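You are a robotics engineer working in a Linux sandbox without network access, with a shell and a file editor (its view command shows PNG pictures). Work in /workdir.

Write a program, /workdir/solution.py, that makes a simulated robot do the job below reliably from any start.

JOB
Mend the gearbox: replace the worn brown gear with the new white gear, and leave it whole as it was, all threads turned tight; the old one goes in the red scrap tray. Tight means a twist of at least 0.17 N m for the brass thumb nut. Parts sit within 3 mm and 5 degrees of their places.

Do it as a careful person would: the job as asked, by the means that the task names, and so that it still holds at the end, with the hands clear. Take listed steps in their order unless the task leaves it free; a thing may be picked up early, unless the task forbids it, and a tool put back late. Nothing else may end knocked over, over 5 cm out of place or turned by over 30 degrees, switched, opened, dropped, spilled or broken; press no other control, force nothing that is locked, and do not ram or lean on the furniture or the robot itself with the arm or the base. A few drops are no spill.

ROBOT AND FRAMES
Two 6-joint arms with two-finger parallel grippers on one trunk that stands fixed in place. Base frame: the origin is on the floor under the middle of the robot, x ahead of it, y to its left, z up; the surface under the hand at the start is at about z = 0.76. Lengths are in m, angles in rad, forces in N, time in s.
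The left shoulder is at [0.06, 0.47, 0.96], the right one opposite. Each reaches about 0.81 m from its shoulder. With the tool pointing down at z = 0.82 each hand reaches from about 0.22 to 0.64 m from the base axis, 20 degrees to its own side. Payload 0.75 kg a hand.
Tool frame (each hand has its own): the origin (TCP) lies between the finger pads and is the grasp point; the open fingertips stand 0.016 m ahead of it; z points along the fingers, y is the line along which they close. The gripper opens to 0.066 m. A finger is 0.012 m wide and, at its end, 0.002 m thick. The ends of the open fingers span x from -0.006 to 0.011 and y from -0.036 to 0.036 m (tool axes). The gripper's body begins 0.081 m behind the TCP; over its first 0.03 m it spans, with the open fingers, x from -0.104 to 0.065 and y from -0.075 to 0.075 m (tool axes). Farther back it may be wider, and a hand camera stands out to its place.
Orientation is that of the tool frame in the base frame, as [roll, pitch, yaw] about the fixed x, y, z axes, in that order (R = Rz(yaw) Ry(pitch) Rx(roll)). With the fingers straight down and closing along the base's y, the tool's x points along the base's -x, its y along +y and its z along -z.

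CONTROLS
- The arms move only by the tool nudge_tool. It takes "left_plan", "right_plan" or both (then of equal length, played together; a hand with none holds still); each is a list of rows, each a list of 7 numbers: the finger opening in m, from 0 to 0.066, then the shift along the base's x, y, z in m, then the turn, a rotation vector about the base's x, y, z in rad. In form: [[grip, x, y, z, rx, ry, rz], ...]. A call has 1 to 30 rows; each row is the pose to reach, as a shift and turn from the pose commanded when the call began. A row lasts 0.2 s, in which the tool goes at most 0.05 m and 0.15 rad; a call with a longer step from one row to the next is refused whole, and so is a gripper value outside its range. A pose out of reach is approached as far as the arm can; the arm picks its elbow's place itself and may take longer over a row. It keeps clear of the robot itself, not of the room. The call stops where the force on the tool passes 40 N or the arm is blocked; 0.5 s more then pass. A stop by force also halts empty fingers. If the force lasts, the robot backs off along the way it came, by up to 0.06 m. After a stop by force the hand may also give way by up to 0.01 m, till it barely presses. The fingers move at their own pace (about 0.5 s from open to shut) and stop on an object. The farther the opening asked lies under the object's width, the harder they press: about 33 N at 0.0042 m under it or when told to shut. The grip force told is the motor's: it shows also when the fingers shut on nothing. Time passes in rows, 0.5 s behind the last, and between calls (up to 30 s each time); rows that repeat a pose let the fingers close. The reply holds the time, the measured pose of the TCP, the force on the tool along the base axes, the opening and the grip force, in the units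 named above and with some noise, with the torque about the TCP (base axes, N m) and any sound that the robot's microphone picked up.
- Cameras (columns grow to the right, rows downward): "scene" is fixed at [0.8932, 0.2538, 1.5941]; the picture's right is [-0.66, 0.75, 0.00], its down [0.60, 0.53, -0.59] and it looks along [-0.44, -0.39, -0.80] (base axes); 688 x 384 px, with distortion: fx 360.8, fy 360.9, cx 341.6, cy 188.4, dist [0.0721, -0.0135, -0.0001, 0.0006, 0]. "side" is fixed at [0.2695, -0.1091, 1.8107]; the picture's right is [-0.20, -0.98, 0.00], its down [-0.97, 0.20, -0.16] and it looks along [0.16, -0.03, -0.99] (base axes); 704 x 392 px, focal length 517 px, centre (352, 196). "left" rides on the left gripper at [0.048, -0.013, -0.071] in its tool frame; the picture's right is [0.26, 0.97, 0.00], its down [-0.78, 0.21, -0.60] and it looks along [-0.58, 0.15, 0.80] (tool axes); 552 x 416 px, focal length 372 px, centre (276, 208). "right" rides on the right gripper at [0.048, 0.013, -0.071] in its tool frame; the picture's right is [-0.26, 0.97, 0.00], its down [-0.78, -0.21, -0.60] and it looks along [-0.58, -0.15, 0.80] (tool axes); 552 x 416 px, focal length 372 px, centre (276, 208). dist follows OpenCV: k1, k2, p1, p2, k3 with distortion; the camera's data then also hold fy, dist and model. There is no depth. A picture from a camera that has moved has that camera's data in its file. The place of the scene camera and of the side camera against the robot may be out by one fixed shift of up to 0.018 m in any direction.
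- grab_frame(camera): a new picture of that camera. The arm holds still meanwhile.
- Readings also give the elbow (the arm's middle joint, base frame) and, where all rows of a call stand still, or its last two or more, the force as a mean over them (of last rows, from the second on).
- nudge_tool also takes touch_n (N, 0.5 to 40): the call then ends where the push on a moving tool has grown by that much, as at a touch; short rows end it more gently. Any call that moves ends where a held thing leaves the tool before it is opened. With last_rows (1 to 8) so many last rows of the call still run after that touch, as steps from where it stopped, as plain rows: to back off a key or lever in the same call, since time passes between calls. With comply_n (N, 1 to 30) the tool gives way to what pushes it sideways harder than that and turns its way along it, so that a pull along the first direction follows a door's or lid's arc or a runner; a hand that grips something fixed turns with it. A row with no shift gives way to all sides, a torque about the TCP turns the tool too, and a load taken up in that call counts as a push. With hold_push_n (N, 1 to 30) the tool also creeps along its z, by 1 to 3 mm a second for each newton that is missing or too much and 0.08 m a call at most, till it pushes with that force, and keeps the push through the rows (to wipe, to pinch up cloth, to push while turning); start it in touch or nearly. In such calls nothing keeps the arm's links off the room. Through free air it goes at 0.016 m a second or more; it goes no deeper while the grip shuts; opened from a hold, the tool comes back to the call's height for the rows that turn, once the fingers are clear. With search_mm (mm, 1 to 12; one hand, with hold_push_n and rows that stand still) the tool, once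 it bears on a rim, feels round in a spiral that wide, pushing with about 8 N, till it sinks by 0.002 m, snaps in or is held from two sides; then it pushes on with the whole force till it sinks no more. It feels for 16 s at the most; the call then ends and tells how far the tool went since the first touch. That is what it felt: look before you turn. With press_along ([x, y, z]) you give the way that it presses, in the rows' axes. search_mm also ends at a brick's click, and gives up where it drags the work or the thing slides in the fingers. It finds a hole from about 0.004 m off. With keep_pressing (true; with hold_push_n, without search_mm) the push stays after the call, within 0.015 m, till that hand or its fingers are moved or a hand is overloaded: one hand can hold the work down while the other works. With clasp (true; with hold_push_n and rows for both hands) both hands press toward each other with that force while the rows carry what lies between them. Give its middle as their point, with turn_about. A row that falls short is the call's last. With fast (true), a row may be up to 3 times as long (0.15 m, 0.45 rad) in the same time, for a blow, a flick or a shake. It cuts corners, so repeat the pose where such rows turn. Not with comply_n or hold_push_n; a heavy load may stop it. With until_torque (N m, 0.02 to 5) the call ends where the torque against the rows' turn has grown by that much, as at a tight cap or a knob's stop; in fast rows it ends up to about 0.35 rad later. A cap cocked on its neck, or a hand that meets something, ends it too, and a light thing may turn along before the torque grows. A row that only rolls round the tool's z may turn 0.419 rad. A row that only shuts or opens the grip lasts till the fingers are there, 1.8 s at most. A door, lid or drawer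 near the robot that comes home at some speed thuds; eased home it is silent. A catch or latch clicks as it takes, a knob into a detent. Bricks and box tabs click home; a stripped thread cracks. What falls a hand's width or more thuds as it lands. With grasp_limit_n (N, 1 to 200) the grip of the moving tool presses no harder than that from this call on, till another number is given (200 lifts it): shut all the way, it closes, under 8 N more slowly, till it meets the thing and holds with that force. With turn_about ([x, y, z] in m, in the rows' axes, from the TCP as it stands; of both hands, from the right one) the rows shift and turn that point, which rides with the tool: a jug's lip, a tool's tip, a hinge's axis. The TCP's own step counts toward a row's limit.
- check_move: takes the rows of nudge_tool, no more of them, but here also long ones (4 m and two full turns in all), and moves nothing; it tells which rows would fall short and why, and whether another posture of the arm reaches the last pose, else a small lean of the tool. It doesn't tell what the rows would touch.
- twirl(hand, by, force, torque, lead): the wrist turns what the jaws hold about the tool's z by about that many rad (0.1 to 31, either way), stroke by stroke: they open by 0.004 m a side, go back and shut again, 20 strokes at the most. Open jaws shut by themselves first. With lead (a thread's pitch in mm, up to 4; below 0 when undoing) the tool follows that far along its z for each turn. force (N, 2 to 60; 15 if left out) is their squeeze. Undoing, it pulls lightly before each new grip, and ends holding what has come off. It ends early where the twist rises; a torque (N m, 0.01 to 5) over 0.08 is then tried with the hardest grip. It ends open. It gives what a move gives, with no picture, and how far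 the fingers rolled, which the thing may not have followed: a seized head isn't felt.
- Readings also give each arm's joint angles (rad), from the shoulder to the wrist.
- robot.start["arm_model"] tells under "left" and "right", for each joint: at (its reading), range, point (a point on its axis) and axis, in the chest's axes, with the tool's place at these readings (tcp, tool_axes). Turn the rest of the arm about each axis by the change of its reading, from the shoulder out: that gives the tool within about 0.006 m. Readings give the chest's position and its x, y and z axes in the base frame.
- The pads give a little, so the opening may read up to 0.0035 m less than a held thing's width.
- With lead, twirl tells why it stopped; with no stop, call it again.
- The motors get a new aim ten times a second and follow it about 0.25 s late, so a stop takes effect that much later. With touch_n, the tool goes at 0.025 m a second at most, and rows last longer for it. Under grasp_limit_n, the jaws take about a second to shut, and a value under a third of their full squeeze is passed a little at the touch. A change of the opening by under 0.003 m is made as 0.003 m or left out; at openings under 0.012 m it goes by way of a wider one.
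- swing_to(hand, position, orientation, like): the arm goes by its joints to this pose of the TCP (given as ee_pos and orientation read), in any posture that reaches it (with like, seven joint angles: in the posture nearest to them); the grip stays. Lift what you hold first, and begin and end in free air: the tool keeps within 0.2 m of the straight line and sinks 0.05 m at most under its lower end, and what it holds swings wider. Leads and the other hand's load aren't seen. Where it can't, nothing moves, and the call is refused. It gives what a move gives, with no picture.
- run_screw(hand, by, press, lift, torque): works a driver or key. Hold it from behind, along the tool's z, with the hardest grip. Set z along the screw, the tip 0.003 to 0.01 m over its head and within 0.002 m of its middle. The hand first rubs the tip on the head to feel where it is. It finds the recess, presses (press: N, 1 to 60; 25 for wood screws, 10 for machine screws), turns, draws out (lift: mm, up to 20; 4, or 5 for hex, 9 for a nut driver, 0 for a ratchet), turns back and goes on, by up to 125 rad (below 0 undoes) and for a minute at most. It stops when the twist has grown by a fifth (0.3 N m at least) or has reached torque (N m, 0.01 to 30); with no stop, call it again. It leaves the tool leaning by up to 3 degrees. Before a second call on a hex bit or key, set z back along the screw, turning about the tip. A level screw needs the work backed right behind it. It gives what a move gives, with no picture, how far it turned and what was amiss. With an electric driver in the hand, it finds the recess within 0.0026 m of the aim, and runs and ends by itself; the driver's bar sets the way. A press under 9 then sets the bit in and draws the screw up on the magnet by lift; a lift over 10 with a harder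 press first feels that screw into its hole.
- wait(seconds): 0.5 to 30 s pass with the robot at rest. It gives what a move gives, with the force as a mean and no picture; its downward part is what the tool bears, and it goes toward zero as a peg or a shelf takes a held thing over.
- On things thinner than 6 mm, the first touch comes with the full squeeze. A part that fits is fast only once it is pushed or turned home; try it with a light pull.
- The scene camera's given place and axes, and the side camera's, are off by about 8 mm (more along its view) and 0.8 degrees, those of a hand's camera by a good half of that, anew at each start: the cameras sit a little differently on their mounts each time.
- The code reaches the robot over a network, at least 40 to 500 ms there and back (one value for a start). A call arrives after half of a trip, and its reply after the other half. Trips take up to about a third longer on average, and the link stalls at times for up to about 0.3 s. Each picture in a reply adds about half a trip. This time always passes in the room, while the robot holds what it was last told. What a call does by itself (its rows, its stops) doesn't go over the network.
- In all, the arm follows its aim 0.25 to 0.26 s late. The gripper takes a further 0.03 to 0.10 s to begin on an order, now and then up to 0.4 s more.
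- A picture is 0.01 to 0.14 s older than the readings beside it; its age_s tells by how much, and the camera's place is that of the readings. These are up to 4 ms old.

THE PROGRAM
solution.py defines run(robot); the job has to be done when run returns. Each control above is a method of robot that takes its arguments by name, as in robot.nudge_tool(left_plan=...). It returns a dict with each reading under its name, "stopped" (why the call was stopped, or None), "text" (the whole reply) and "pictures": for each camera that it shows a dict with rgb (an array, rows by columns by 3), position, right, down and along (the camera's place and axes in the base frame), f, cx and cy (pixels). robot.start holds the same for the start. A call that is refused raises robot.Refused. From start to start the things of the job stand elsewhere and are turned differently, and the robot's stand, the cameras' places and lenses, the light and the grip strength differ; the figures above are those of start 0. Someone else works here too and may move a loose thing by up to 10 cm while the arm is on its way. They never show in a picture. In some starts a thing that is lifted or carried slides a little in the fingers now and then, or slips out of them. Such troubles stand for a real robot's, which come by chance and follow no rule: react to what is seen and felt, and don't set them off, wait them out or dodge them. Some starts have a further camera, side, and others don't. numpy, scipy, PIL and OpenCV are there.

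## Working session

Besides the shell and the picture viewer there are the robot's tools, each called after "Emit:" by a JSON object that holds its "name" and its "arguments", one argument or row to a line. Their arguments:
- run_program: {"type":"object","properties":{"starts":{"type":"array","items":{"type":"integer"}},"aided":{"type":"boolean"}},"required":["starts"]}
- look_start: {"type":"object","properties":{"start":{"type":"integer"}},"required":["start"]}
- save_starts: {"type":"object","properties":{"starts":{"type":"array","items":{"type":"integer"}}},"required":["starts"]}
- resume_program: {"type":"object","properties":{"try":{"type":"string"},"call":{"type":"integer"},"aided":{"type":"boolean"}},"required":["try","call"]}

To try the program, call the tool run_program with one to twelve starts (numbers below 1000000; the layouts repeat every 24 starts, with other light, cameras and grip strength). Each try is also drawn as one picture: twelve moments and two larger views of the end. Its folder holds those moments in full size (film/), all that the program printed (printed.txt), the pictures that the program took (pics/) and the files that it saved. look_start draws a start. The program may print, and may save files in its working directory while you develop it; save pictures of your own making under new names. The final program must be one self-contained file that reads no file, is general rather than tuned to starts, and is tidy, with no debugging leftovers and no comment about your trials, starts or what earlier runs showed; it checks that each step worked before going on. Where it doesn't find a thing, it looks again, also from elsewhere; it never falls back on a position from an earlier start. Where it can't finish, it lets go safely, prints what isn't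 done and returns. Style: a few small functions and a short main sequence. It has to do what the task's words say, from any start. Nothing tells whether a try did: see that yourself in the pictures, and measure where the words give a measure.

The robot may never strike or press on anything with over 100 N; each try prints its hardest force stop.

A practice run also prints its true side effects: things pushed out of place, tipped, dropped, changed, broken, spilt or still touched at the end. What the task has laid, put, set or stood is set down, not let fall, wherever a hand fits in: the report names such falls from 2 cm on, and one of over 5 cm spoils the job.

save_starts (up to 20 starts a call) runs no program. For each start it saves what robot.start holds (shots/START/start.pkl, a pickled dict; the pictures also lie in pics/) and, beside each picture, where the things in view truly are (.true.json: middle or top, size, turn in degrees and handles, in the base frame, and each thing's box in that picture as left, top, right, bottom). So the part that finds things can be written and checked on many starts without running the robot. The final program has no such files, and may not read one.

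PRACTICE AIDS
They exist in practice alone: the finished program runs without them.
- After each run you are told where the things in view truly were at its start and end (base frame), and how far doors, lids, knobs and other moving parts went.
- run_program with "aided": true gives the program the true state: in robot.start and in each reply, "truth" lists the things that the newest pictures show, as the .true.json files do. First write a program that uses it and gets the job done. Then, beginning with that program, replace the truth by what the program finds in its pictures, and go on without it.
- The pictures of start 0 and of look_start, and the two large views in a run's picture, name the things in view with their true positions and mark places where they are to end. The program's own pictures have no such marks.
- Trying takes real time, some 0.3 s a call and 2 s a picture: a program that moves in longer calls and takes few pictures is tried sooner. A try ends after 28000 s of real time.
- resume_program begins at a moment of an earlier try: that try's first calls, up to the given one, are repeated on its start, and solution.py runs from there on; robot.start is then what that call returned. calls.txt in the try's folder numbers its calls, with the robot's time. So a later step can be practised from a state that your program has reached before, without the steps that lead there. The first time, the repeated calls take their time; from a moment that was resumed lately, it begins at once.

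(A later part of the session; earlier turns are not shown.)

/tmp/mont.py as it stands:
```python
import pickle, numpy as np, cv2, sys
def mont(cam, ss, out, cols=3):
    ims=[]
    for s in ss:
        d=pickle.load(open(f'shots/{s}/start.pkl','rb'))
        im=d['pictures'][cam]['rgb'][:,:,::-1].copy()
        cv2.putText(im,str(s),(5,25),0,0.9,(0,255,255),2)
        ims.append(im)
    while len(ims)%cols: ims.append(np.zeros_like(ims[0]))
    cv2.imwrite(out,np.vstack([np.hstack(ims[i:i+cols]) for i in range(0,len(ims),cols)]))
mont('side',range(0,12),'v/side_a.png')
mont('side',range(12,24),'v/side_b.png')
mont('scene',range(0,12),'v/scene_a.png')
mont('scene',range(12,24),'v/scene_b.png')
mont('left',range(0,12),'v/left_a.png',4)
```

Emit:
{"name": "run_program", "arguments": {
  "starts": [1,6],
  "aided": true
}}

```text
start 1: the program ran to its end; ended at 172 s after 73 calls; force stops 0; side effects: none; picture: runs/005_start1/film.png
truly, at the start (base frame, m): motor on its service plate middle [0.493, 0.029, 0.818], turned -79.0 degrees; new white gear middle [0.473, 0.279, 0.779], turned 102.0 degrees; gearbox cover middle [0.466, 0.09, 0.831], turned -79.0 degrees; brass thumb nut middle [0.457, 0.135, 0.855], turned -79.0 degrees; brass thumb nut middle [0.475, 0.045, 0.855], turned -79.0 degrees; pull knob middle [0.467, 0.082, 0.877], turned -79.0 degrees; red scrap tray top [0.323, -0.037, 0.764], turned -82.0 degrees; red scrap tray middle [0.323, -0.037, 0.774], turned -82.0 degrees; service board middle [0.412, 0.361, 0.768], turned -71.0 degrees; leaflet middle [0.723, 0.323, 0.893], turned -85.0 degrees
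truly, at the end (base frame, m): motor on its service plate middle [0.493, 0.029, 0.818], turned -79.0 degrees; new white gear middle [0.473, 0.279, 0.779], turned 102.0 degrees; gearbox cover middle [0.466, 0.09, 0.831], turned -79.0 degrees; brass thumb nut middle [0.457, 0.135, 0.855], turned -79.0 degrees; brass thumb nut middle [0.475, 0.045, 0.855], turned -79.0 degrees; pull knob middle [0.467, 0.082, 0.877], turned -79.0 degrees; red scrap tray top [0.323, -0.037, 0.764], turned -82.0 degrees; red scrap tray middle [0.323, -0.037, 0.774], turned -82.0 degrees; upper loop-side guard clip middle [0.783, 0.027, 1.06], turned to 80.0 degrees (shut 0.0, open 80.0); red motor lead middle [0.755, -0.097, 0.832]; service board middle [0.412, 0.361, 0.768], turned -71.0 degrees; leaflet middle [0.723, 0.323, 0.893], turned -85.0 degrees; fan head middle [0.82, -0.104, 0.861], turned to 0.1 degrees (shut 0.0, open 35.0); taped splice middle [0.714, -0.207, 0.765], turned -90.0 degrees; fan rotor middle [0.908, -0.045, 0.925], turned to -0.1 degrees (shut 0.0, open 360.0)
truly, parts that move: upper loop-side guard clip turns from 0 (shut) to 80 (open) degrees: 80 at the start, 80 to 80 on the way, 80 at the end; fan head turns from 0 (shut) to 35 (open) degrees: 0.1 at the start, 0.1 to 0.1 on the way, 0.1 at the end; lower loop-side guard clip turns from 0 (shut) to 80 (open) degrees: 80 at the start, 80 to 80 on the way, 80 at the end; fan rotor turns from 0 (shut) to 360 (open) degrees: -0.1 at the start, -0.1 to -0.1 on the way, -0.1 at the end
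commanded pose now lies on the row's line, as far along as the tool got
 down [ 0.4   0.22 -5.88  5.58  7.01  3.57] [-10.4   9.4  -1. ]
   stopped: stopped in row 3 (left hand): the force on the tool changed by as much as was asked; the commanded pose now lies on the row's line, as far along as the tool got
 down [ -0.4    0.42 -19.08  17.55  21.03   3.41] [-3.3  2.8 -3.3]
   stopped: stopped in row 3 (left hand): the force on the tool changed by as much as was asked; the commanded pose now lies on the row's line, as far along as the tool got
 down [ -0.5    0.62 -24.08  19.55  23.03   3.37] [-3.7  5.  -3.9]
   stopped: stopped in row 3 (left hand): the force on the tool changed by as much as was asked; the commanded pose now lies on the row's line, as far along as the tool got
 down [  0.1    0.82 -21.88  18.56  19.03   3.42] [-6.4  5.8 -1.4]
 down20 [ -0.7   -0.28 -19.58   1.59   0.     0.41] [ 14.  -13.4   0.7]
 up20 [ -0.9   -0.18  12.32 -10.59 -13.     0.52] [-8.1  9.  -1.6]
time: 167.9
left_ee_pos: [0.4796, 0.0762, 0.9553]
left_orientation: [-3.131, 0.013, -3.141]
left_force: [-8.1, 9.0, -1.6]
left_torque: [-0.01, -0.08, -0.04]
left_gripper_width: 0.066
left_finger_force: 0.0
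left_joint angles: [0.754, 0.984, 0.0, 0.321, 0.0, 1.82, 0.754]
left_elbow: [0.2661, 0.2761, 1.076]
right_ee_pos: [0.3, -0.4193, 1.1047]
right_orientation: [3.128, -0.004, -3.142]
right_force: [0.3, 0.1, -0.5]
right_torque: [-0.01, -0.03, 0.0]
right_gripper_width: 0.066
right_finger_force: 0.1
right_joint angles: [0.197, -0.365, 0.0, 1.792, 0.014, 1.716, 0.199]
right_elbow: [0.01, -0.4801, 1.2618]
left joints allow a turn about the tool's z of: [3.665, -2.269]
chest position: [-0.0, 0.0001, 0.9599]
chest axes: [[1.0, 0.0, 0.0], [0.0, 1.0, 0.0], [0.0, 0.0, 1.0]]
0.58 every row is in reach
0.59 every row is in reach
0.6 left hand would fall short: row 1 (row 1: the arm is stretched; short by 0.011 m and 0.0 rad; no clear posture reaches the last pose from here; it does with the tool turned by [-0.192, -0.192, 0.0] rad about the base axes)
0.61 left hand would fall short: row 1 (row 1: the arm is stretched; short by 0.066 m and 0.0 rad; no clear posture reaches the last pose from here; it does with the tool turned by [-0.524, 0.0, 0.0] rad about the base axes)
0.62 left hand would fall short: row 1 (row 1: the arm is stretched; short by 0.081 m and 0.0 rad; no clear posture reaches the last pose from here; it does with the tool turned by [-0.524, 0.0, 0.0] rad about the base axes)

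start 6: the program ran to its end; ended at 137 s after 73 calls; force stops 0; side effects: none; picture: runs/005_start6/film.png
truly, at the start (base frame, m): motor on its service plate middle [0.484, -0.091, 0.818], turned -81.0 degrees; new white gear middle [0.442, 0.189, 0.779], turned -130.0 degrees; gearbox cover middle [0.459, -0.029, 0.831], turned -81.0 degrees; brass thumb nut middle [0.451, 0.016, 0.855], turned -81.0 degrees; brass thumb nut middle [0.466, -0.074, 0.855], turned -81.0 degrees; pull knob middle [0.46, -0.037, 0.877], turned -81.0 degrees; red scrap tray top [0.313, -0.139, 0.764], turned -92.0 degrees; service board middle [0.427, 0.257, 0.768], turned -105.0 degrees; red scrap tray middle [0.313, -0.139, 0.774], turned -92.0 degrees; leaflet middle [0.722, 0.124, 0.893], turned -91.0 degrees
truly, at the end (base frame, m): motor on its service plate middle [0.484, -0.091, 0.818], turned -81.0 degrees; new white gear middle [0.442, 0.189, 0.779], turned -130.0 degrees; gearbox cover middle [0.459, -0.029, 0.831], turned -81.0 degrees; brass thumb nut middle [0.451, 0.016, 0.855], turned -81.0 degrees; brass thumb nut middle [0.466, -0.074, 0.855], turned -81.0 degrees; pull knob middle [0.46, -0.037, 0.877], turned -81.0 degrees; red scrap tray top [0.313, -0.139, 0.764], turned -92.0 degrees; red scrap tray middle [0.313, -0.139, 0.774], turned -92.0 degrees; leaflet middle [0.722, 0.124, 0.893], turned -91.0 degrees; service board middle [0.427, 0.257, 0.768], turned -105.0 degrees; upper loop-side guard clip middle [0.783, -0.123, 1.06], turned to 80.0 degrees (shut 0.0, open 80.0); red motor lead middle [0.755, -0.247, 0.832]; test block lid middle [0.572, 0.5, 0.79], turned to -0.0 degrees (shut 0.0, open 100.0); fan head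 middle [0.82, -0.254, 0.861], turned to 0.1 degrees (shut 0.0, open 35.0); quick-connect test block middle [0.58, 0.5, 0.781], turned -90.0 degrees
truly, parts that move: test block lid turns from 0 (shut) to 100 (open) degrees: -0 at the start, -0 to -0 on the way, -0 at the end; upper loop-side guard clip turns from 0 (shut) to 80 (open) degrees: 80 at the start, 80 to 80 on the way, 80 at the end; fan head turns from 0 (shut) to 35 (open) degrees: 0.1 at the start, 0.1 to 0.1 on the way, 0.1 at the end
 0.32 -0.11  0.09] [-7.5 -9.  -1.1]
   place 3 [ 0.42 -1.19 -0.12] [-0.21  0.    0.09] [ 0.1 -0.9  2.3]
rad 0.575
   place 0 [-0.23  1.59  0.98] [ 0.32 -0.34  0.2 ] [-10.3 -12.5  -2.3]
   place 1 [ 0.07 -0.91  8.18] [ 0.44 -0.4  -0.09] [-4.7 -5.4 -3.2]
   place 2 [ 0.97 -0.01 -9.32] [-0.72  0.57 -0.09] [-3.4 -4.5  1. ]
   place 3 [0.17 0.19 1.98] [ 0.21  0.   -0.21] [-11.4 -12.8  -3.3]
 wait [ 0.17 -0.01  1.88  1.59  2.   -3.59]
 down [ 0.23  0.81 -3.78  3.61 -6.99  3.61] [4.  3.9 3.8]
 down [  0.03   0.81 -10.28   1.6   -5.     3.6 ] [5.6 5.4 4. ]
 down [ -0.37   0.21 -18.38  -1.59  -2.     3.59] [9.2 9.9 3.4]
   stopped: stopped in row 3 (right hand): the force on the tool changed by as much as was asked; the commanded pose now lies on the row's line, as far along as the tool got
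 down [ -0.57   0.11 -20.68  -3.59  -0.01   3.59] [-7.3 -8.2 -2.7]
 down20 [ -1.37  -0.49 -24.78  -7.59   9.     0.44] [7.8 8.6 3. ]
 up20 [ -3.77  -1.59  -9.68 -15.59  16.    -0.28] [ -8.1 -10.3  -3.3]
time: 135.6
left_ee_pos: [0.3008, 0.4209, 1.107]
left_orientation: [-3.126, -0.003, 3.14]
left_force: [-1.0, 0.8, 0.0]
left_torque: [0.0, 0.02, 0.01]
left_gripper_width: 0.066
left_finger_force: 0.0
left_joint angles: [0.188, -0.361, 0.0, 1.782, 0.016, 1.723, 0.188]
left_elbow: [0.01, 0.4789, 1.2619]
right_ee_pos: [0.4427, -0.0459, 0.9333]
right_orientation: [-3.126, -0.016, -3.142]
right_force: [-8.1, -10.3, -3.3]
right_torque: [0.08, -0.07, 0.1]
right_gripper_width: 0.066
right_finger_force: 0.0
right_joint angles: [0.836, 0.962, 0.0, 0.44, 0.002, 1.763, 0.834]
right_elbow: [0.2478, -0.2622, 1.083]
right joints allow a turn about the tool's z of: [2.094, -3.84]
chest position: [0.0, 0.0001, 0.96]
chest axes: [[1.0, 0.0, 0.0], [0.0, 1.0, 0.0], [0.0, 0.0, 1.0]]
0.58 every row is in reach
0.59 every row is in reach
0.6 right hand would fall short: row 1 (row 1: the arm is stretched; short by 0.022 m and 0.0 rad; no clear posture reaches the last pose from here; it does with the tool turned by [0.192, -0.192, 0.0] rad about the base axes)
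0.61 right hand would fall short: row 1 (row 1: the arm is stretched; short by 0.08 m and 0.0 rad; no clear posture reaches the last pose from here; it does with the tool turned by [0.524, 0.0, 0.0] rad about the base axes)
0.62 right hand would fall short: row 1 (row 1: the arm is stretched; short by 0.095 m and 0.017 rad; no clear posture reaches the last pose from here; it does with the tool turned by [0.524, 0.0, 0.0] rad about the base axes)
```

```bash
cd /workdir; cat runs/005_start1/printed.txt; head -70 runs/005_start6/printed.txt
```

```text
rad 0.5
   place 0 [-1.83  1.15 -3.95] [ 0.61  0.52 -0.03] [0.5 0.9 1.9]
   place 1 [-0.13  0.95 -0.65] [-0.21  0.17  0.02] [-1.   1.4  2.9]
   place 2 [ 0.47 -0.35 -0.25] [ 0.21 -0.17 -0.09] [0.3 1.7 2.1]
   place 3 [-0.83 -0.85  0.35] [-0.21  0.17  0.03] [0.6 1.1 3.4]
rad 0.5
   place 0 [ 0.05  0.71 -0.02] [-0.03  0.11 -0.02] [-0.7  2.   2.1]
   place 1 [0.05 0.91 0.88] [-0.02 -0.17  0.02] [ 2.3 -1.6  2.6]
   place 2 [ 0.95 -1.09  0.68] [-0.09 -0.11  0.02] [-3.5  4.1  0.3]
   place 3 [-0.35  0.11 -1.72] [ 0.09  0.11 -0.02] [ 2.7 -1.1  2.2]
rad 0.5
   place 0 [0.49 1.01 0.86] [ 0.09  0.   -0.02] [-1.   1.7  3.5]
   place 1 [-0.51 -1.49 -0.04] [-0.09 -0.   -0.09] [-2.   1.8  2.1]
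   place 2 [ 0.09  0.71 -0.14] [-0.02  0.11  0.21] [0.7 1.  3.4]
   place 3 [ 0.19 -0.69  0.46] [-0.09 -0.17 -0.21] [-3.1  3.9  1.3]
 wait [ 0.39 -0.49  0.76 -1.58 -5.   -3.59]
 down [ 0.11 -0.11 -4.46  0.59  3.    3.59] [ 2.2 -0.5  3.2]
 down [-0.39 -0.11 -9.86  0.59  3.    3.59] [-0.2  0.8  2.4]
 down [ -0.49  -0.11 -14.56   0.59   3.     3.59] [ 1.7 -1.6  2.9]
 down [ -0.39  -0.21 -19.36   0.59   2.     3.59] [ 0.6 -1.2  3.4]
 down20 [  0.21  -0.41 -19.46  -1.59   0.    -0.41] [ 1.2 -0.7  2.6]
 up20 [ -1.99   1.79 -10.96  15.6   17.    -0.73] [-1.3  2.5 -3.3]
rad 0.55
   place 0 [-0.84  0.36 -2.78] [-0.09  0.4  -0.09] [-6.3  6.9 -0.3]
   place 1 [-0.64  0.36  0.62] [ 0.32  0.34 -0.2 ] [ 2.1 -1.5  3.5]
   place 2 [-0.64  0.36 -1.98] [ 0.09 -0.    0.38] [-1.1  1.6  2. ]
   place 3 [ 1.46 -1.14  2.62] [-0.49 -0.52 -0.09] [-6.1  6.1 -0.9]
rad 0.55
   place 0 [-1.5   0.86 -2.42] [ 0.49  0.29 -0.2 ] [-1.4  1.4  2.6]
   place 1 [-0.2   0.56 -0.02] [-0.09  0.11  0.32] [1.7 0.2 3. ]
   place 2 [ 0.1  -1.24  1.48] [-0.09 -0.   -0.21] [ 2.7 -2.5  3. ]
   place 3 [1.3  0.66 1.38] [-0.21 -0.23 -0.09] [ 4.7 -5.1  2.9]
rad 0.55
   place 0 [-0.89  0.04  0.05] [ 0.21  0.23 -0.09] [ 4.3 -2.9  3.3]
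   place 1 [ 0.71  0.64 -1.55] [ 0.09  0.11 -0.02] [ 2.  -0.9  3.3]
   place 2 [-0.59  0.14 -1.25] [-0.02  0.    0.32] [ 2.6 -0.4  3.3]
   place 3 [-0.09 -1.56  1.35] [-0.21 -0.11 -0.21] [-5.   4.1 -0.1]
 wait [ 0.11 -1.36  1.75 -3.59 -2.01 -3.59]
 down [ 0.09  0.66 -5.15  1.59  2.    3.59] [ 3.1 -1.6  3.2]
 down [ 0.29  0.36 -9.35  0.59  0.    3.59] [ 1.3 -0.7  3.7]
 down [ -0.21   0.56 -14.85   1.59   2.     3.59] [ 1.6 -1.2  3.7]
 down [ -0.11   0.36 -19.65   0.59   0.     3.59] [ 1.2 -1.6  3. ]
 down20 [  1.19  -1.74 -16.75  -6.57  -9.02   5.56] [0.3 0.  3.5]
 up20 [-0.81 -0.14 -3.65  1.59  2.    5.59] [-10.1   9.5  -3.6]
rad 0.575
   place 0 [-2.   -0.59  6.17] [-0.49 -0.51  0.49] [ 5.2 -5.2 -0.3]
   place 1 [ 0.1   0.71 -1.43] [ 0.09  0.17 -0.02] [-2.9  3.5 -1.2]
   place 2 [-0.7  -0.69 -1.43] [ 0.03  0.11 -0.02] [-3.8  3.2 -2.2]
   place 3 [-0.5   1.41 -4.93] [0.49 0.69 0.09] [ 4.  -3.3  1.8]
rad 0.575
   place 0 [ 0.35 -1.3   4.08] [-0.32 -0.4  -0.09] [ 8.6 -6.8  2.3]
   place 1 [-0.65  0.1   2.48] [-0.09 -0.11 -0.02] [ 7.5 -7.4  1.7]
   place 2 [ 0.35  1.   -6.12] [ 0.32  0.29 -0.03] [0.7 0.6 2.5]
   place 3 [ 0.45 -1.5   0.58] [-0.32 -0.17  0.03] [-13.5  12.8  -3.7]
rad 0.575
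   place 0 [0.1  0.78 9.68] [-0.26 -0.4   0.03] [ 4.6 -4.2 -2.8]
   place 1 [-0.5  -0.32 -5.22] [ 0.32  0.23 -0.03] [ 5.6 -3.8  1.3]
   place 2 [0.6  0.28 0.98] [-0.21 -0.06  0.09] [-2.3  2.8 -2.4]
   place 3 [-0.2  -0.42  7.68] [-0.32 -0.52 -0.2 ] [ 13.1 -11.6   1.1]
 wait [-0.   -0.32  7.18 -5.58 -9.01 -3.57]
   stopped: stopped in row 3 (left hand): the force on the tool changed by as much as was asked; the commanded pose now lies on the row's line, as far along as the tool got
 down [ 0.4   0.22 -5.88  5.58  7.01  3.57] [-10.4   9.4  -1. ]
   stopped: stopped in row 3 (left hand): the force on the tool changed by as much as was asked; the commanded pose now lies on the row's line, as far along as the tool got
 down [ -0.4    0.42 -19.08  17.55  21.03   3.41] [-3.3  2.8 -3.3]
   stopped: stopped in row 3 (left hand): the force on the tool changed by as much as was asked; the commanded pose now lies on the row's line, as far along as the tool got
 down [ -0.5    0.62 -24.08  19.55  23.03   3.37] [-3.7  5.  -3.9]
   stopped: stopped in row 3 (left hand): the force on the tool changed by as much as was asked; the commanded pose now lies on the row's line, as far along as the tool got
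 down [  0.1    0.82 -21.88  18.56  19.03   3.42] [-6.4  5.8 -1.4]
 down20 [ -0.7   -0.28 -19.58   1.59   0.     0.41] [ 14.  -13.4   0.7]
 up20 [ -0.9   -0.18  12.32 -10.59 -13.     0.52] [-8.1  9.  -1.6]
time: 167.9
left_ee_pos: [0.4796, 0.0762, 0.9553]
left_orientation: [-3.131, 0.013, -3.141]
left_force: [-8.1, 9.0, -1.6]
left_torque: [-0.01, -0.08, -0.04]
left_gripper_width: 0.066
left_finger_force: 0.0
left_joint angles: [0.754, 0.984, 0.0, 0.321, 0.0, 1.82, 0.754]
left_elbow: [0.2661, 0.2761, 1.076]
right_ee_pos: [0.3, -0.4193, 1.1047]
right_orientation: [3.128, -0.004, -3.142]
right_force: [0.3, 0.1, -0.5]
right_torque: [-0.01, -0.03, 0.0]
right_gripper_width: 0.066
right_finger_force: 0.1
right_joint angles: [0.197, -0.365, 0.0, 1.792, 0.014, 1.716, 0.199]
right_elbow: [0.01, -0.4801, 1.2618]
left joints allow a turn about the tool's z of: [3.665, -2.269]
chest position: [-0.0, 0.0001, 0.9599]
chest axes: [[1.0, 0.0, 0.0], [0.0, 1.0, 0.0], [0.0, 0.0, 1.0]]
0.58 every row is in reach
0.59 every row is in reach
0.6 left hand would fall short: row 1 (row 1: the arm is stretched; short by 0.011 m and 0.0 rad; no clear posture reaches the last pose from here; it does with the tool turned by [-0.192, -0.192, 0.0] rad about the base axes)
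0.61 left hand would fall short: row 1 (row 1: the arm is stretched; short by 0.066 m and 0.0 rad; no clear posture reaches the last pose from here; it does with the tool turned by [-0.524, 0.0, 0.0] rad about the base axes)
0.62 left hand would fall short: row 1 (row 1: the arm is stretched; short by 0.081 m and 0.0 rad; no clear posture reaches the last pose from here; it does with the tool turned by [-0.524, 0.0, 0.0] rad about the base axes)
rad 0.5
   place 0 [-8.02  3.69 -4.55] [-1.01  0.58  0.37] [1.8 1.1 4.2]
   place 1 [ 0.38 -0.61 -0.15] [0.09 0.17 0.09] [2.1 0.8 2.9]
   place 2 [-0.22 -0.51  0.15] [ 0.09  0.   -0.32] [2.  1.5 3.8]
   place 3 [1.48 0.09 0.25] [-0.02  0.    0.21] [2.9 0.6 3.9]
rad 0.5
   place 0 [-1.54  0.25  0.08] [-0.03 -0.11  0.02] [ 0.2 -1.9  2.4]
   place 1 [ 0.46  0.05 -0.72] [0.09 0.11 0.03] [1.7 1.5 2.8]
   place 2 [-0.44  0.45 -0.12] [-0.02 -0.11 -0.09] [2.1 1.4 3. ]
   place 3 [-0.14 -0.35 -0.12] [ 0.09  0.06 -0.09] [1.9 1.1 3.8]
rad 0.5
   place 0 [-0.1  -0.56  0.46] [ 0.03 -0.11  0.02] [ 0.7 -1.9  2.2]
   place 1 [ 0.1  -0.46 -0.24] [-0.09 -0.11  0.02] [2.1 2.3 3.9]
   place 2 [0.3  1.34 0.76] [ 0.21  0.   -0.03] [3.4 2.4 3.3]
   place 3 [-0.1  -0.36 -0.24] [-0.44  0.17 -0.03] [ 1.3 -0.3  2.5]
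 wait [ 0.1  -0.56  0.26 -4.59  2.    0.4 ]
 down [-0.2   0.66 -4.06  6.59 -3.    0.6 ] [1.3 0.7 3.8]
 down [-0.1   0.46 -8.46  6.59 -3.    0.6 ] [1.1 1.3 3.3]
 down [ -0.2    0.56 -13.46   8.59  -3.     0.61] [2.4 1.3 3.5]
 down [ -1.    -0.14 -19.86   6.59  -2.     0.6 ] [2.3 1.7 4. ]
 down20 [ -0.4   -0.64 -20.36  -1.59   4.    -1.59] [2.  0.3 3.7]
 up20 [ -2.8   -2.84 -11.66 -22.57  23.02  -1.33] [-4.6 -5.6 -3.9]
rad 0.55
   place 0 [-2.09  0.14 -1.48] [-0.21  0.4  -0.02] [-1.9 -2.5  1.9]
   place 1 [ 0.01 -0.16 -0.08] [ 0.21  0.   -0.03] [-5.4 -7.2 -0.7]
   place 2 [-0.39 -0.56  1.42] [-0.21  0.23 -0.02] [5.2 4.7 3.4]
   place 3 [-0.19  0.34 -2.68] [-0.09  0.    0.02] [-1.8 -3.1  1.5]
rad 0.55
   place 0 [-0.15  0.35  0.88] [ 0.09 -0.17  0.09] [5.2 3.5 2.5]
   place 1 [ 0.05 -0.05 -1.92] [-0.21  0.29  0.21] [3.1 2.4 3.1]
   place 2 [0.75 0.55 1.98] [ 0.38 -0.34 -0.32] [-6.6 -8.4 -1.4]
   place 3 [-0.65 -0.35  1.98] [-0.21  0.11 -0.03] [5.7 5.8 2.9]
rad 0.55
   place 0 [-0.04  0.12 -3.95] [-0.09  0.17  0.09] [4.1 2.  3.3]
   place 1 [ 0.06 -0.58  0.15] [-0.09 -0.29  0.09] [3.7 2.1 3.7]
   place 2 [-0.64  0.62  1.85] [ 0.09  0.23 -0.03] [-3.4 -3.8  1.1]
   place 3 [ 0.96 -0.58 -2.05] [ 0.09  0.11 -0.03] [0.6 0.  3.6]
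 wait [ 1.16 -0.68 -1.45  3.59  0.   -0.59]
 down [-1.06  0.88 -2.35 -1.59 -2.    0.59] [2.6 3.2 4.7]
 down [-0.96  1.08 -6.85 -0.41 -2.    0.59] [1.7 1.1 3.2]
 down [ -1.06   0.88 -12.35  -0.41  -2.     0.59] [1.4 2.6 3.4]
 down [ -1.16   0.88 -16.75  -0.41  -2.     0.59] [2.5 2.6 3.9]
 down20 [ -0.36   1.68 -17.95  -1.59   0.    -0.59] [2.4 2.3 4.3]
 up20 [ -2.66  -0.42  -6.95 -15.59  12.    -0.5 ] [ -9.6 -12.1  -4.1]
rad 0.575
   place 0 [-4.83  5.62 -6.23] [-0.61  0.4   0.38] [-8.2 -9.4 -1.7]
   place 1 [-0.73 -1.58 -4.53] [-0.72  0.63 -0.21] [-2.9 -4.6  1.5]
   place 2 [1.07 0.72 4.07] [ 0.61 -0.4  -0.09] [-2.2 -2.   1.1]
   place 3 [-0.33 -0.08 -0.63] [ 0.21 -0.    0.03] [-13.  -16.   -3.8]
rad 0.575
   place 0 [ 0.12  0.31 -0.72] [-0.03 -0.   -0.03] [-13.1 -14.   -3.5]
   place 1 [-1.08 -0.99 -2.42] [-0.49  0.4  -0.15] [2.9 1.6 3.1]
   place 2 [0.72 1.01 1.98] [ 0.32 -0.11  0.09] [-7.5 -9.  -1.1]
   place 3 [ 0.42 -1.19 -0.12] [-0.21  0.    0.09] [ 0.1 -0.9  2.3]
rad 0.575
   place 0 [-0.23  1.59  0.98] [ 0.32 -0.34  0.2 ] [-10.3 -12.5  -2.3]
   place 1 [ 0.07 -0.91  8.18] [ 0.44 -0.4  -0.09] [-4.7 -5.4 -3.2]
   place 2 [ 0.97 -0.01 -9.32] [-0.72  0.57 -0.09] [-3.4 -4.5  1. ]
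   place 3 [0.17 0.19 1.98] [ 0.21  0.   -0.21] [-11.4 -12.8  -3.3]
 wait [ 0.17 -0.01  1.88  1.59  2.   -3.59]
 down [ 0.23  0.81 -3.78  3.61 -6.99  3.61] [4.  3.9 3.8]
 down [  0.03   0.81 -10.28   1.6   -5.     3.6 ] [5.6 5.4 4. ]
 down [ -0.37   0.21 -18.38  -1.59  -2.     3.59] [9.2 9.9 3.4]
   stopped: stopped in row 3 (right hand): the force on the tool changed by as much as was asked; the commanded pose now lies on the row's line, as far along as the tool got
 down [ -0.57   0.11 -20.68  -3.59  -0.01   3.59] [-7.3 -8.2 -2.7]
 down20 [ -1.37  -0.49 -24.78  -7.59   9.     0.44] [7.8 8.6 3. ]
 up20 [ -3.77  -1.59  -9.68 -15.59  16.    -0.28] [ -8.1 -10.3  -3.3]
time: 135.6
left_ee_pos: [0.3008, 0.4209, 1.107]
left_orientation: [-3.126, -0.003, 3.14]
```

```bash
cd /workdir; ls; cat vis0.py
```

```text
lib0.py
lib1.py
mont.py
pics
runs
shots
solution.py
start0
v
vis0.py
import numpy as np, cv2
from scipy.spatial.transform import Rotation as Rot
from scipy.ndimage import map_coordinates
def T_(R=np.eye(3),p=(0,0,0)):
    T=np.eye(4); T[:3,:3]=R; T[:3,3]=p; return T
inv=np.linalg.inv
def rv(v): return Rot.from_rotvec(v).as_matrix()
def twist(x): return T_(rv(x[3:]),x[:3])
def untwist(T): return np.r_[T[:3,3],Rot.from_matrix(T[:3,:3]).as_rotvec()]
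def app(T,P): return np.asarray(P)@T[:3,:3].T+T[:3,3]
def camT(pic):
    R=np.array([pic['right'],pic['down'],pic['along']]).T
    return T_(Rot.from_matrix(R).as_matrix(),pic['position'])
def toolT(r,h): return T_(Rot.from_euler('xyz',r[h+'_orientation']).as_matrix(),r[h+'_ee_pos'])
def proj(pic,Pc): return Pc[...,:2]/Pc[...,2:]*pic['f']+[pic['cx']-.5,pic['cy']-.5]
def ray(pic,uv):
    uv=np.asarray(uv,float); d=np.concatenate([(uv-[pic['cx']-.5,pic['cy']-.5])/pic['f'],np.ones(uv.shape[:-1]+(1,))],-1); return d
def seg(a,b,step=0.002):
    a,b=np.array(a,float),np.array(b,float); n=max(2,int(np.linalg.norm(b-a)/step)); t=(np.arange(n)+.5)/n
    return np.hstack([a+np.outer(t,b-a),np.tile((b-a)/np.linalg.norm(b-a),(n,1))])
def poly(pts,step=0.002): return np.vstack([seg(pts[i-1],pts[i],step) for i in range(len(pts))])
def circ(x,y,z,r,n=32):
    a=np.arange(n)*2*np.pi/n; c,s=np.cos(a),np.sin(a); o=np.zeros(n)
    return np.c_[x+r*c,y+r*s,z+o,-s,c,o]
def hidden(eye,P,solids,eps=0.0004):
    D=P-eye; out=np.zeros(len(P),bool)
    with np.errstate(all='ignore'):
      for s in solids:
        if s[0]=='box':
            lo,hi=np.array(s[1])+eps,np.array(s[2])-eps
            a,b=(lo-eye)/D,(hi-eye)/D
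            t0,t1=np.minimum(a,b).max(1),np.maximum(a,b).min(1)
        else:
            _,x,y,r,z0,z1=s; r-=eps
            e=eye[:2]-[x,y]; A=(D[:,:2]**2).sum(1); B=D[:,:2]@e; q=np.sqrt(B*B-A*(e@e-r*r))
            a,b=(z0+eps-eye[2])/D[:,2],(z1-eps-eye[2])/D[:,2]
            t0,t1=np.maximum((-B-q)/A,np.minimum(a,b)),np.minimum((-B+q)/A,np.maximum(a,b))
        out|=(t0<t1)&(t0<1)&(t1>0)
    return out
def prep(pic):
    if '_im' not in pic: pic['_im']=cv2.GaussianBlur(np.sqrt(pic['rgb'].astype(np.float32)+8),(0,0),0.7)
    return pic['_im']
def uvn(pic,T,E):
    uv=proj(pic,app(T,E[:,:3])); t=proj(pic,app(T,E[:,:3]+1e-4*E[:,3:6]))-uv
    t/=np.linalg.norm(t,axis=1,keepdims=True); return uv,np.c_[t[:,1],-t[:,0]]
def search(pic,uv,n,rng):
    im=prep(pic); s=np.arange(-rng-1,rng+1.01,0.5)
    t=np.c_[-n[:,1],n[:,0]]
    prof=0
    for k in (-1.2,0,1.2):
        q=(uv[:,None]+s[None,:,None]*n[:,None]+k*t[:,None]).astype(np.float32)
        prof=prof+cv2.remap(im,q[...,0],q[...,1],cv2.INTER_LINEAR,borderMode=cv2.BORDER_REPLICATE)/3
    g=np.linalg.norm(prof[:,2:]-prof[:,:-2],axis=2); s=s[1:-1]
    pk=(g[:,1:-1]>=g[:,:-2])&(g[:,1:-1]>g[:,2:])
    sc=np.minimum(g[:,1:-1],1.2)*pk*np.exp(-.5*(s[1:-1]/rng)**2*1.5)
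    i=sc.argmax(1)+1; r=np.arange(len(i)); a,b,c=g[r,i-1],g[r,i],g[r,i+1]
    off=s[i]+0.5*np.clip(0.5*(a-c)/np.minimum(a-2*b+c,-1e-6),-1,1)
    return off,b*(sc.max(1)>0)
def visible(pic,T,E,solids,mask=None):
    eye=inv(T)[:3,3]; Pc=app(T,E[:,:3]); uv=proj(pic,Pc); H,W=pic['rgb'].shape[:2]
    ok=(Pc[:,2]>0.02)&(uv>3).all(1)&(uv<[W-4,H-4]).all(1)&~hidden(eye,E[:,:3],solids)
    if mask is not None:
        ij=np.clip(uv.round().astype(int),0,[W-1,H-1]); ok&=~mask[ij[:,1],ij[:,0]]
    return ok
def fit(pic,T,E,solids,mask=None,ranges=(12,8,5,3,2,2),sig=(0.005,0.05)):
    T0=T.copy()
    for rng in ranges:
        ok=visible(pic,T,E,solids,mask); Ev=E[ok]
        uv,n=uvn(pic,T,Ev); off,g=search(pic,uv,n,rng); tgt=uv+off[:,None]*n; w0=np.clip((g-0.12)/0.4,0,1)
        for it in range(4):
            res=lambda x:((proj(pic,app(T@twist(x),Ev[:,:3]))-tgt)*n).sum(1)
            r=res(np.zeros(6)); J=np.array([(res(np.eye(6)[k]*1e-5)-r)/1e-5 for k in range(6)]).T
            c=max(0.6,rng/(1.5+it)); w=w0/(1+(r/c)**2)**2/c**2
            Pw=np.diag(1/np.repeat(sig,3)**2)
            dx=-np.linalg.solve(J.T@(J*w[:,None])+Pw,J.T@(w*r)+Pw@untwist(inv(T0)@T))
            T=T@twist(dx)
    r=res(np.zeros(6))
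    return T,dict(ok=ok,tgt=tgt,n=n,r=r,w=w0,inl=((abs(r)<0.8)&(w0>0.3)).mean())
def shift_search(pic,T,E,solids,mask=None,rng=50):
    im=prep(pic); gx=cv2.Sobel(im,-1,1,0)/8; gy=cv2.Sobel(im,-1,0,1)/8
    ok=visible(pic,T,E,solids); uv,n=uvn(pic,T,E[ok]); H,W=im.shape[:2]
    maps=[]
    for k in range(8):
        a=k*np.pi/8; g=np.minimum(np.linalg.norm(gx*np.cos(a)+gy*np.sin(a),axis=2),0.6)-0.7*np.minimum(np.linalg.norm(-gx*np.sin(a)+gy*np.cos(a),axis=2),0.6)
        g=np.maximum(g,0)
        if mask is not None: g[mask]=0
        maps.append(np.pad(cv2.GaussianBlur(cv2.dilate(g,np.ones((5,5))),(0,0),2),rng))
    b=np.round(np.arctan2(n[:,1],n[:,0])/(np.pi/8)).astype(int)%8; S=0
    for (u,v),k in zip(uv.round().astype(int),b): S=S+maps[k][v:v+2*rng+1,u:u+2*rng+1]
    dv,du=np.array(np.unravel_index(S.argmax(),S.shape))-rng
    z=app(T,E[ok,:3])[:,2].mean()
    return T_(p=[du*z/pic['f'],dv*z/pic['f'],0])@T
def draw(pic,T,E,solids,mask=None,sc=3,im=None,col=(0,255,0)):
    if im is None: im=cv2.resize(pic['rgb'][:,:,::-1],None,fx=sc,fy=sc,interpolation=cv2.INTER_CUBIC)
    ok=visible(pic,T,E,solids,mask)
    for u in proj(pic,app(T,E[ok,:3])): cv2.circle(im,tuple((((u+.5)*sc-.5)*16).astype(int)),20,col,-1,cv2.LINE_AA,4)
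    return im
def darkmask(pic):
    g=cv2.GaussianBlur(pic['rgb'],(0,0),1).astype(int); m=((g.max(2)<60)&(g.max(2)-g.min(2)<22)).astype(np.uint8)
    m=cv2.morphologyEx(m,cv2.MORPH_OPEN,np.ones((7,7)))
    n,l=cv2.connectedComponents(m); keep=set(l[-5])|set(l[200:,3])|set(l[200:,-4]); keep.discard(0)
    return cv2.dilate(np.isin(l,list(keep)).astype(np.uint8),np.ones((11,11)))>0
def bundle(L,model,par,free,iters=3,rng=(4,3,2),verbose=True,sig=(0.01,0.1)):
    """L: entries with pic,T,mask. model(par,e)->E,S with a fixed number of samples"""
    for it in range(iters):
        H=np.zeros((len(free),)*2); b=np.zeros(len(free)); tot=[]
        for e in L:
            pic=e['pic']; E,S=model(par,e)
            T,info=fit(pic,e['T'],E,S,e['mask'],rng,sig=sig); e['T']=T; e['inl']=info['inl']
            ok,tgt,n,r=info['ok'],info['tgt'],info['n'],info['r']
            res=lambda T,E:((proj(pic,app(T,E[ok,:3]))-tgt)*n).sum(1)
            Jx=np.array([(res(T@twist(np.eye(6)[k]*1e-5),E)-r)/1e-5 for k in range(6)]).T
            Jp=np.array([(res(T,model({**par,k:par[k]+1e-6},e)[0])-r)/1e-6 for k in free]).T
            w=info['w']/(1+(r/(1.5 if it<iters-2 else .7))**2)**2
            A=Jx.T@(Jx*w[:,None])+np.eye(6)*1e-3; B=Jx.T@(Jp*w[:,None]); K=B.T@inv(A)
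            H+=Jp.T@(Jp*w[:,None])-K@B; b+=Jp.T@(w*r)-K@(Jx.T@(w*r)); tot.append(info['inl'])
        d=-np.linalg.solve(H+np.eye(len(free))*1e4,b)
        for k,x in zip(free,d): par[k]+=x
        if verbose: print(f'{np.mean(tot):.3f}',{k:round(float(par[k])*1000,2) for k in free})
    return par
def segn(a,b,n):
    a,b=np.array(a,float),np.array(b,float); t=(np.arange(n)+.5)/n
    return np.hstack([a+np.outer(t,b-a),np.tile((b-a)/np.linalg.norm(b-a),(n,1))])
def rect(x0,x1,y0,y1,z,nx,ny):
    return np.vstack([segn((x0,y0,z),(x1,y0,z),nx),segn((x1,y0,z),(x1,y1,z),ny),segn((x1,y1,z),(x0,y1,z),nx),segn((x0,y1,z),(x0,y0,z),ny)])
def sil(eye,x,y,r,z0,z1,n=6):
    e=eye[:2]-[x,y]; d=np.linalg.norm(e); a0=np.arctan2(e[1],e[0]); da=np.arccos(min(r/d,1))
    return np.vstack([segn((x+r*np.cos(a),y+r*np.sin(a),z0),(x+r*np.cos(a),y+r*np.sin(a),z1),n) for a in (a0+da,a0-da)])
def fk(am,q,jac=False):
    T=np.eye(4); ax=[]
    for j in (0,1,3,4,5,6):
        a=np.array(am['axis'][j]); a/=np.linalg.norm(a); p=np.array(am['point'][j]); R=rv(a*(q[j]-am['at'][j]))
        ax.append((T[:3,:3]@a,app(T,p)))
        T=T@T_(R,p-R@p)
    T=T@T_(Rot.from_matrix(np.array(am['tool_axes']).T).as_matrix(),am['tcp'])
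    J=np.array([np.r_[np.cross(a,T[:3,3]-p),a] for a,p in ax]).T
    T=T_(p=[0,0,0.96])@T
    return (T,J) if jac else T
def gap(A,B): return np.r_[B[:3,3]-A[:3,3],Rot.from_matrix(B[:3,:3]@A[:3,:3].T).as_rotvec()]
def ik(am,T,q):
    q=np.array(q,float)
    for _ in range(20):
        A,J=fk(am,q,True); q+=np.insert(np.linalg.solve(J.T@J+1e-6*np.eye(6),J.T@gap(A,T)),2,0)
    return q
```

```bash
cd /workdir; cat lib1.py; cat mont.py; cat /tmp/f3.py; ls runs
```

```text
import pickle
np.set_printoptions(precision=2,suppress=True,linewidth=170)
DOWN=np.diag([-1.,1,-1])
LOG=[]
def Rz(a): return rv([0,0,a])
def thing(r,name): return [t for t in r['truth'] if t['name']==name and 'centre' in t]
PLAY=np.array([0.011,0.034,0.03,0.006,-0.009,0.012])
class Hand:
    def __init__(s,robot,h,am=None):
        s.robot=robot; s.h=h; s.r=robot.start; s.am=am or robot.start['arm_model'][h]; s.g=s.r[h+'_gripper_width']
        s.shoulder=np.array(s.am['point'][1])+[0,0,0.96]
    @property
    def T(s): return toolT(s.r,s.h)
    @property
    def q(s): return np.array(s.r[s.h+'_joint angles'])
    @property
    def w(s): return s.r[s.h+'_gripper_width']
    @property
    def F(s): return np.array(s.r[s.h+'_force'])
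    def send(s,rows,**kw):
        s.r=s.robot.nudge_tool(**{s.h+'_plan':[[float(s.g)]+[float(x) for x in r] for r in rows]},**kw)
        if s.r['stopped']: print('   stopped:',s.r['stopped'])
        return s.r
    def ramp(s,a,b,step=0.03,turn=0.13):
        a,b=np.array(a,float),np.array(b,float)
        n=int(max(1,np.ceil(np.linalg.norm((b-a)[:3])/step),np.ceil(np.linalg.norm((b-a)[3:])/turn)))
        return [a+(b-a)*k/n for k in range(1,n+1)]
    def by(s,d,step=0.03,hold=1,**kw):
        d=np.r_[d,np.zeros(6-len(d))]
        return s.send(s.ramp(np.zeros(6),d,step)+[d]*hold,**kw)
    def go(s,T,**kw): return s.by(gap(s.T,T),**kw)
    def grip(s,g,**kw):
        s.g=g; return s.send([np.zeros(6)]*2,**kw)
    def fine(s,T,play=1.0):
        d=gap(s.T,T); J=fk(s.am,ik(s.am,T,s.q),True)[1]; b=d-J@PLAY*play
        return s.send(s.ramp(np.zeros(6),b)+[b]+s.ramp(b,d,0.008)+[d]*2)
    def place(s,T,tol=0.0004,n=5,verbose=False):
        for k in range(n):
            s.fine(T); e=gap(s.T,T)
            if verbose: print('   place',k,e[:3]*1000,np.degrees(e[3:]),s.F)
            if np.linalg.norm(e[:2])<tol and abs(e[2])<3*tol: break
        return k
    def snap(s,tag=''):
        r=s.robot.grab_frame(camera=s.h); pic=r['pictures'][s.h]
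        LOG.append(dict(tag=tag,h=s.h,pic=dict(pic),r={k:v for k,v in s.r.items() if k!='pictures'},truth=r.get('truth')))
        pickle.dump(LOG[-1],open(f'log_{len(LOG)-1:03d}.pkl','wb'))
        s.truth=r.get('truth')
        return pic
import sys, cv2, numpy as np, os
def mont(files,out,cols=3,scale=1.0,rot=False,crop=None):
    ims=[]
    for f in files:
        im=cv2.imread(f)
        if crop: im=im[crop[1]:crop[3],crop[0]:crop[2]]
        if rot: im=im[::-1,::-1].copy()
        im=cv2.resize(im,None,fx=scale,fy=scale,interpolation=cv2.INTER_CUBIC)
        cv2.putText(im,os.path.basename(f)[:-4],(5,18),0,0.6,(0,255,255),2)
        ims.append(im)
    H=max(i.shape[0] for i in ims); W=max(i.shape[1] for i in ims)
    ims=[np.pad(i,((0,H-i.shape[0]),(0,W-i.shape[1]),(0,0))) for i in ims]
    while len(ims)%cols: ims.append(np.zeros_like(ims[0]))
    cv2.imwrite(out,np.vstack([np.hstack(ims[i:i+cols]) for i in range(0,len(ims),cols)]))
if __name__=='__main__':
    mont(sys.argv[4:],sys.argv[1],int(sys.argv[2]),float(sys.argv[3]))
import sys; sys.path.insert(0,'/workdir')
from vis0 import *
import pickle
np.set_printoptions(precision=2,suppress=True,linewidth=160)
par=dict(a=0.0575,b=0.028,h=0.038,sx=0.046,nz=0.019,nr=0.012,hr=0.003,px0=-0.075,px1=0.185,py0=-0.044,py1=0.076,pz=-0.08,a0=-0.031,a1=-0.013,a2=-0.001,aw=0.002,ah=0.007,az=0.0002,kx=0.008,kh=0.0035,kr=0.011,kz0=0.03,kz1=0.042,sr=0.0025,k2=0.007)
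def model(p,e):
    g=type('g',(),p); eye=inv(e['T'])[:3,3]
    E=[rect(-g.a,g.a,-g.b,g.b,0,50,25),rect(-g.a,g.a,-g.b,g.b,-g.h,30,15),rect(g.px0,g.px1,g.py0,g.py1,g.pz,60,30)]
    for s in(1,-1): E+=[circ(s*g.sx,0,g.nz,g.nr,40),circ(s*g.sx,0,g.nz,g.hr,12)]
    for s in(1,-1): E+=[segn((g.a0,s*g.aw,g.az),(g.a1,s*g.aw,g.az),8),segn((g.a1,s*g.aw,g.az),(g.a1,s*g.ah,g.az),2),segn((g.a1,s*g.ah,g.az),(g.a2,0,g.az),6)]
    E+=[segn((g.a0,-g.aw,g.az),(g.a0,g.aw,g.az),2),circ(g.kx,0,0,g.kh,12),sil(eye,g.kx,0,g.kr,0.033,0.041,4),sil(eye,g.kx,0,g.sr,0.004,0.016,4),sil(eye,g.kx,0,g.k2,0.02,0.028,4)]
    S=[('box',(-g.a,-g.b,-g.h),(g.a,g.b,0)),('cyl',g.sx,0,0.0128,0,g.nz-.001),('cyl',-g.sx,0,0.0128,0,g.nz-.001),('cyl',0.008,0,0.011,0.03,0.045),('cyl',0.008,0,0.007,0.018,0.03),('box',(0.09,-0.03,-0.08),(0.2,0.06,0.03))]
    return np.vstack(E),S
if __name__=='__main__':
    LL=[]
    for run in ('004_start1','004_start2'):
        L=pickle.load(open(f'/tmp/{run}.pkl','rb'))
        cov=[t for t in L[1]['truth'] if t['name']=='gearbox cover'][0]
        G=T_(rv([0,0,np.radians(cov['yaw'])]),cov['centre'][:2]+[0.846])
        D=G@inv(L[1]['T'])@inv(camT(L[1]['pic']))
        for e in L:
            e['mask']=darkmask(e['pic']); e['G']=G; e['run']=run
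            e['T']=inv(D@camT(e['pic']))@G
            E,S=model(par,e); e['T'],_=fit(e['pic'],e['T'],E,S,e['mask'],(10,6,4,3),sig=(0.002,0.01))
        LL+=L
    bundle([e for e in LL if e['tag']!='step'],model,par,[k for k in par if k not in('sx','kz0','kz1')],6)
    for e in LL:
        pic=e['pic']; E,S=model(par,e); e['T'],info=fit(pic,e['T'],E,S,e['mask'],(4,3,2,2),sig=(0.01,0.1)); T=e['T']
        C=camT(pic); Tt=toolT(e['r'],e['h']); X=inv(Tt)@C
        true=e['G']@inv(T)@inv(X)
        print(e['tag'],f"{info['inl']:.2f}",(true[:3,3]-Tt[:3,3])*1000,np.degrees(Rot.from_matrix(true[:3,:3]@Tt[:3,:3].T).as_rotvec()), untwist(X)[:3]*1000)
    pickle.dump(LL,open('/tmp/LL.pkl','wb'))
    cv2.imwrite(f'v/a.png',np.vstack([np.hstack([cv2.resize(draw(LL[k]['pic'],LL[k]['T'],*model(par,LL[k]),LL[k]['mask']),None,fx=.5,fy=.5,interpolation=cv2.INTER_AREA) for k in row]) for row in ((0,1),(52,57))]))
003_start1
004_start1
004_start2
005_start1
005_start6
```

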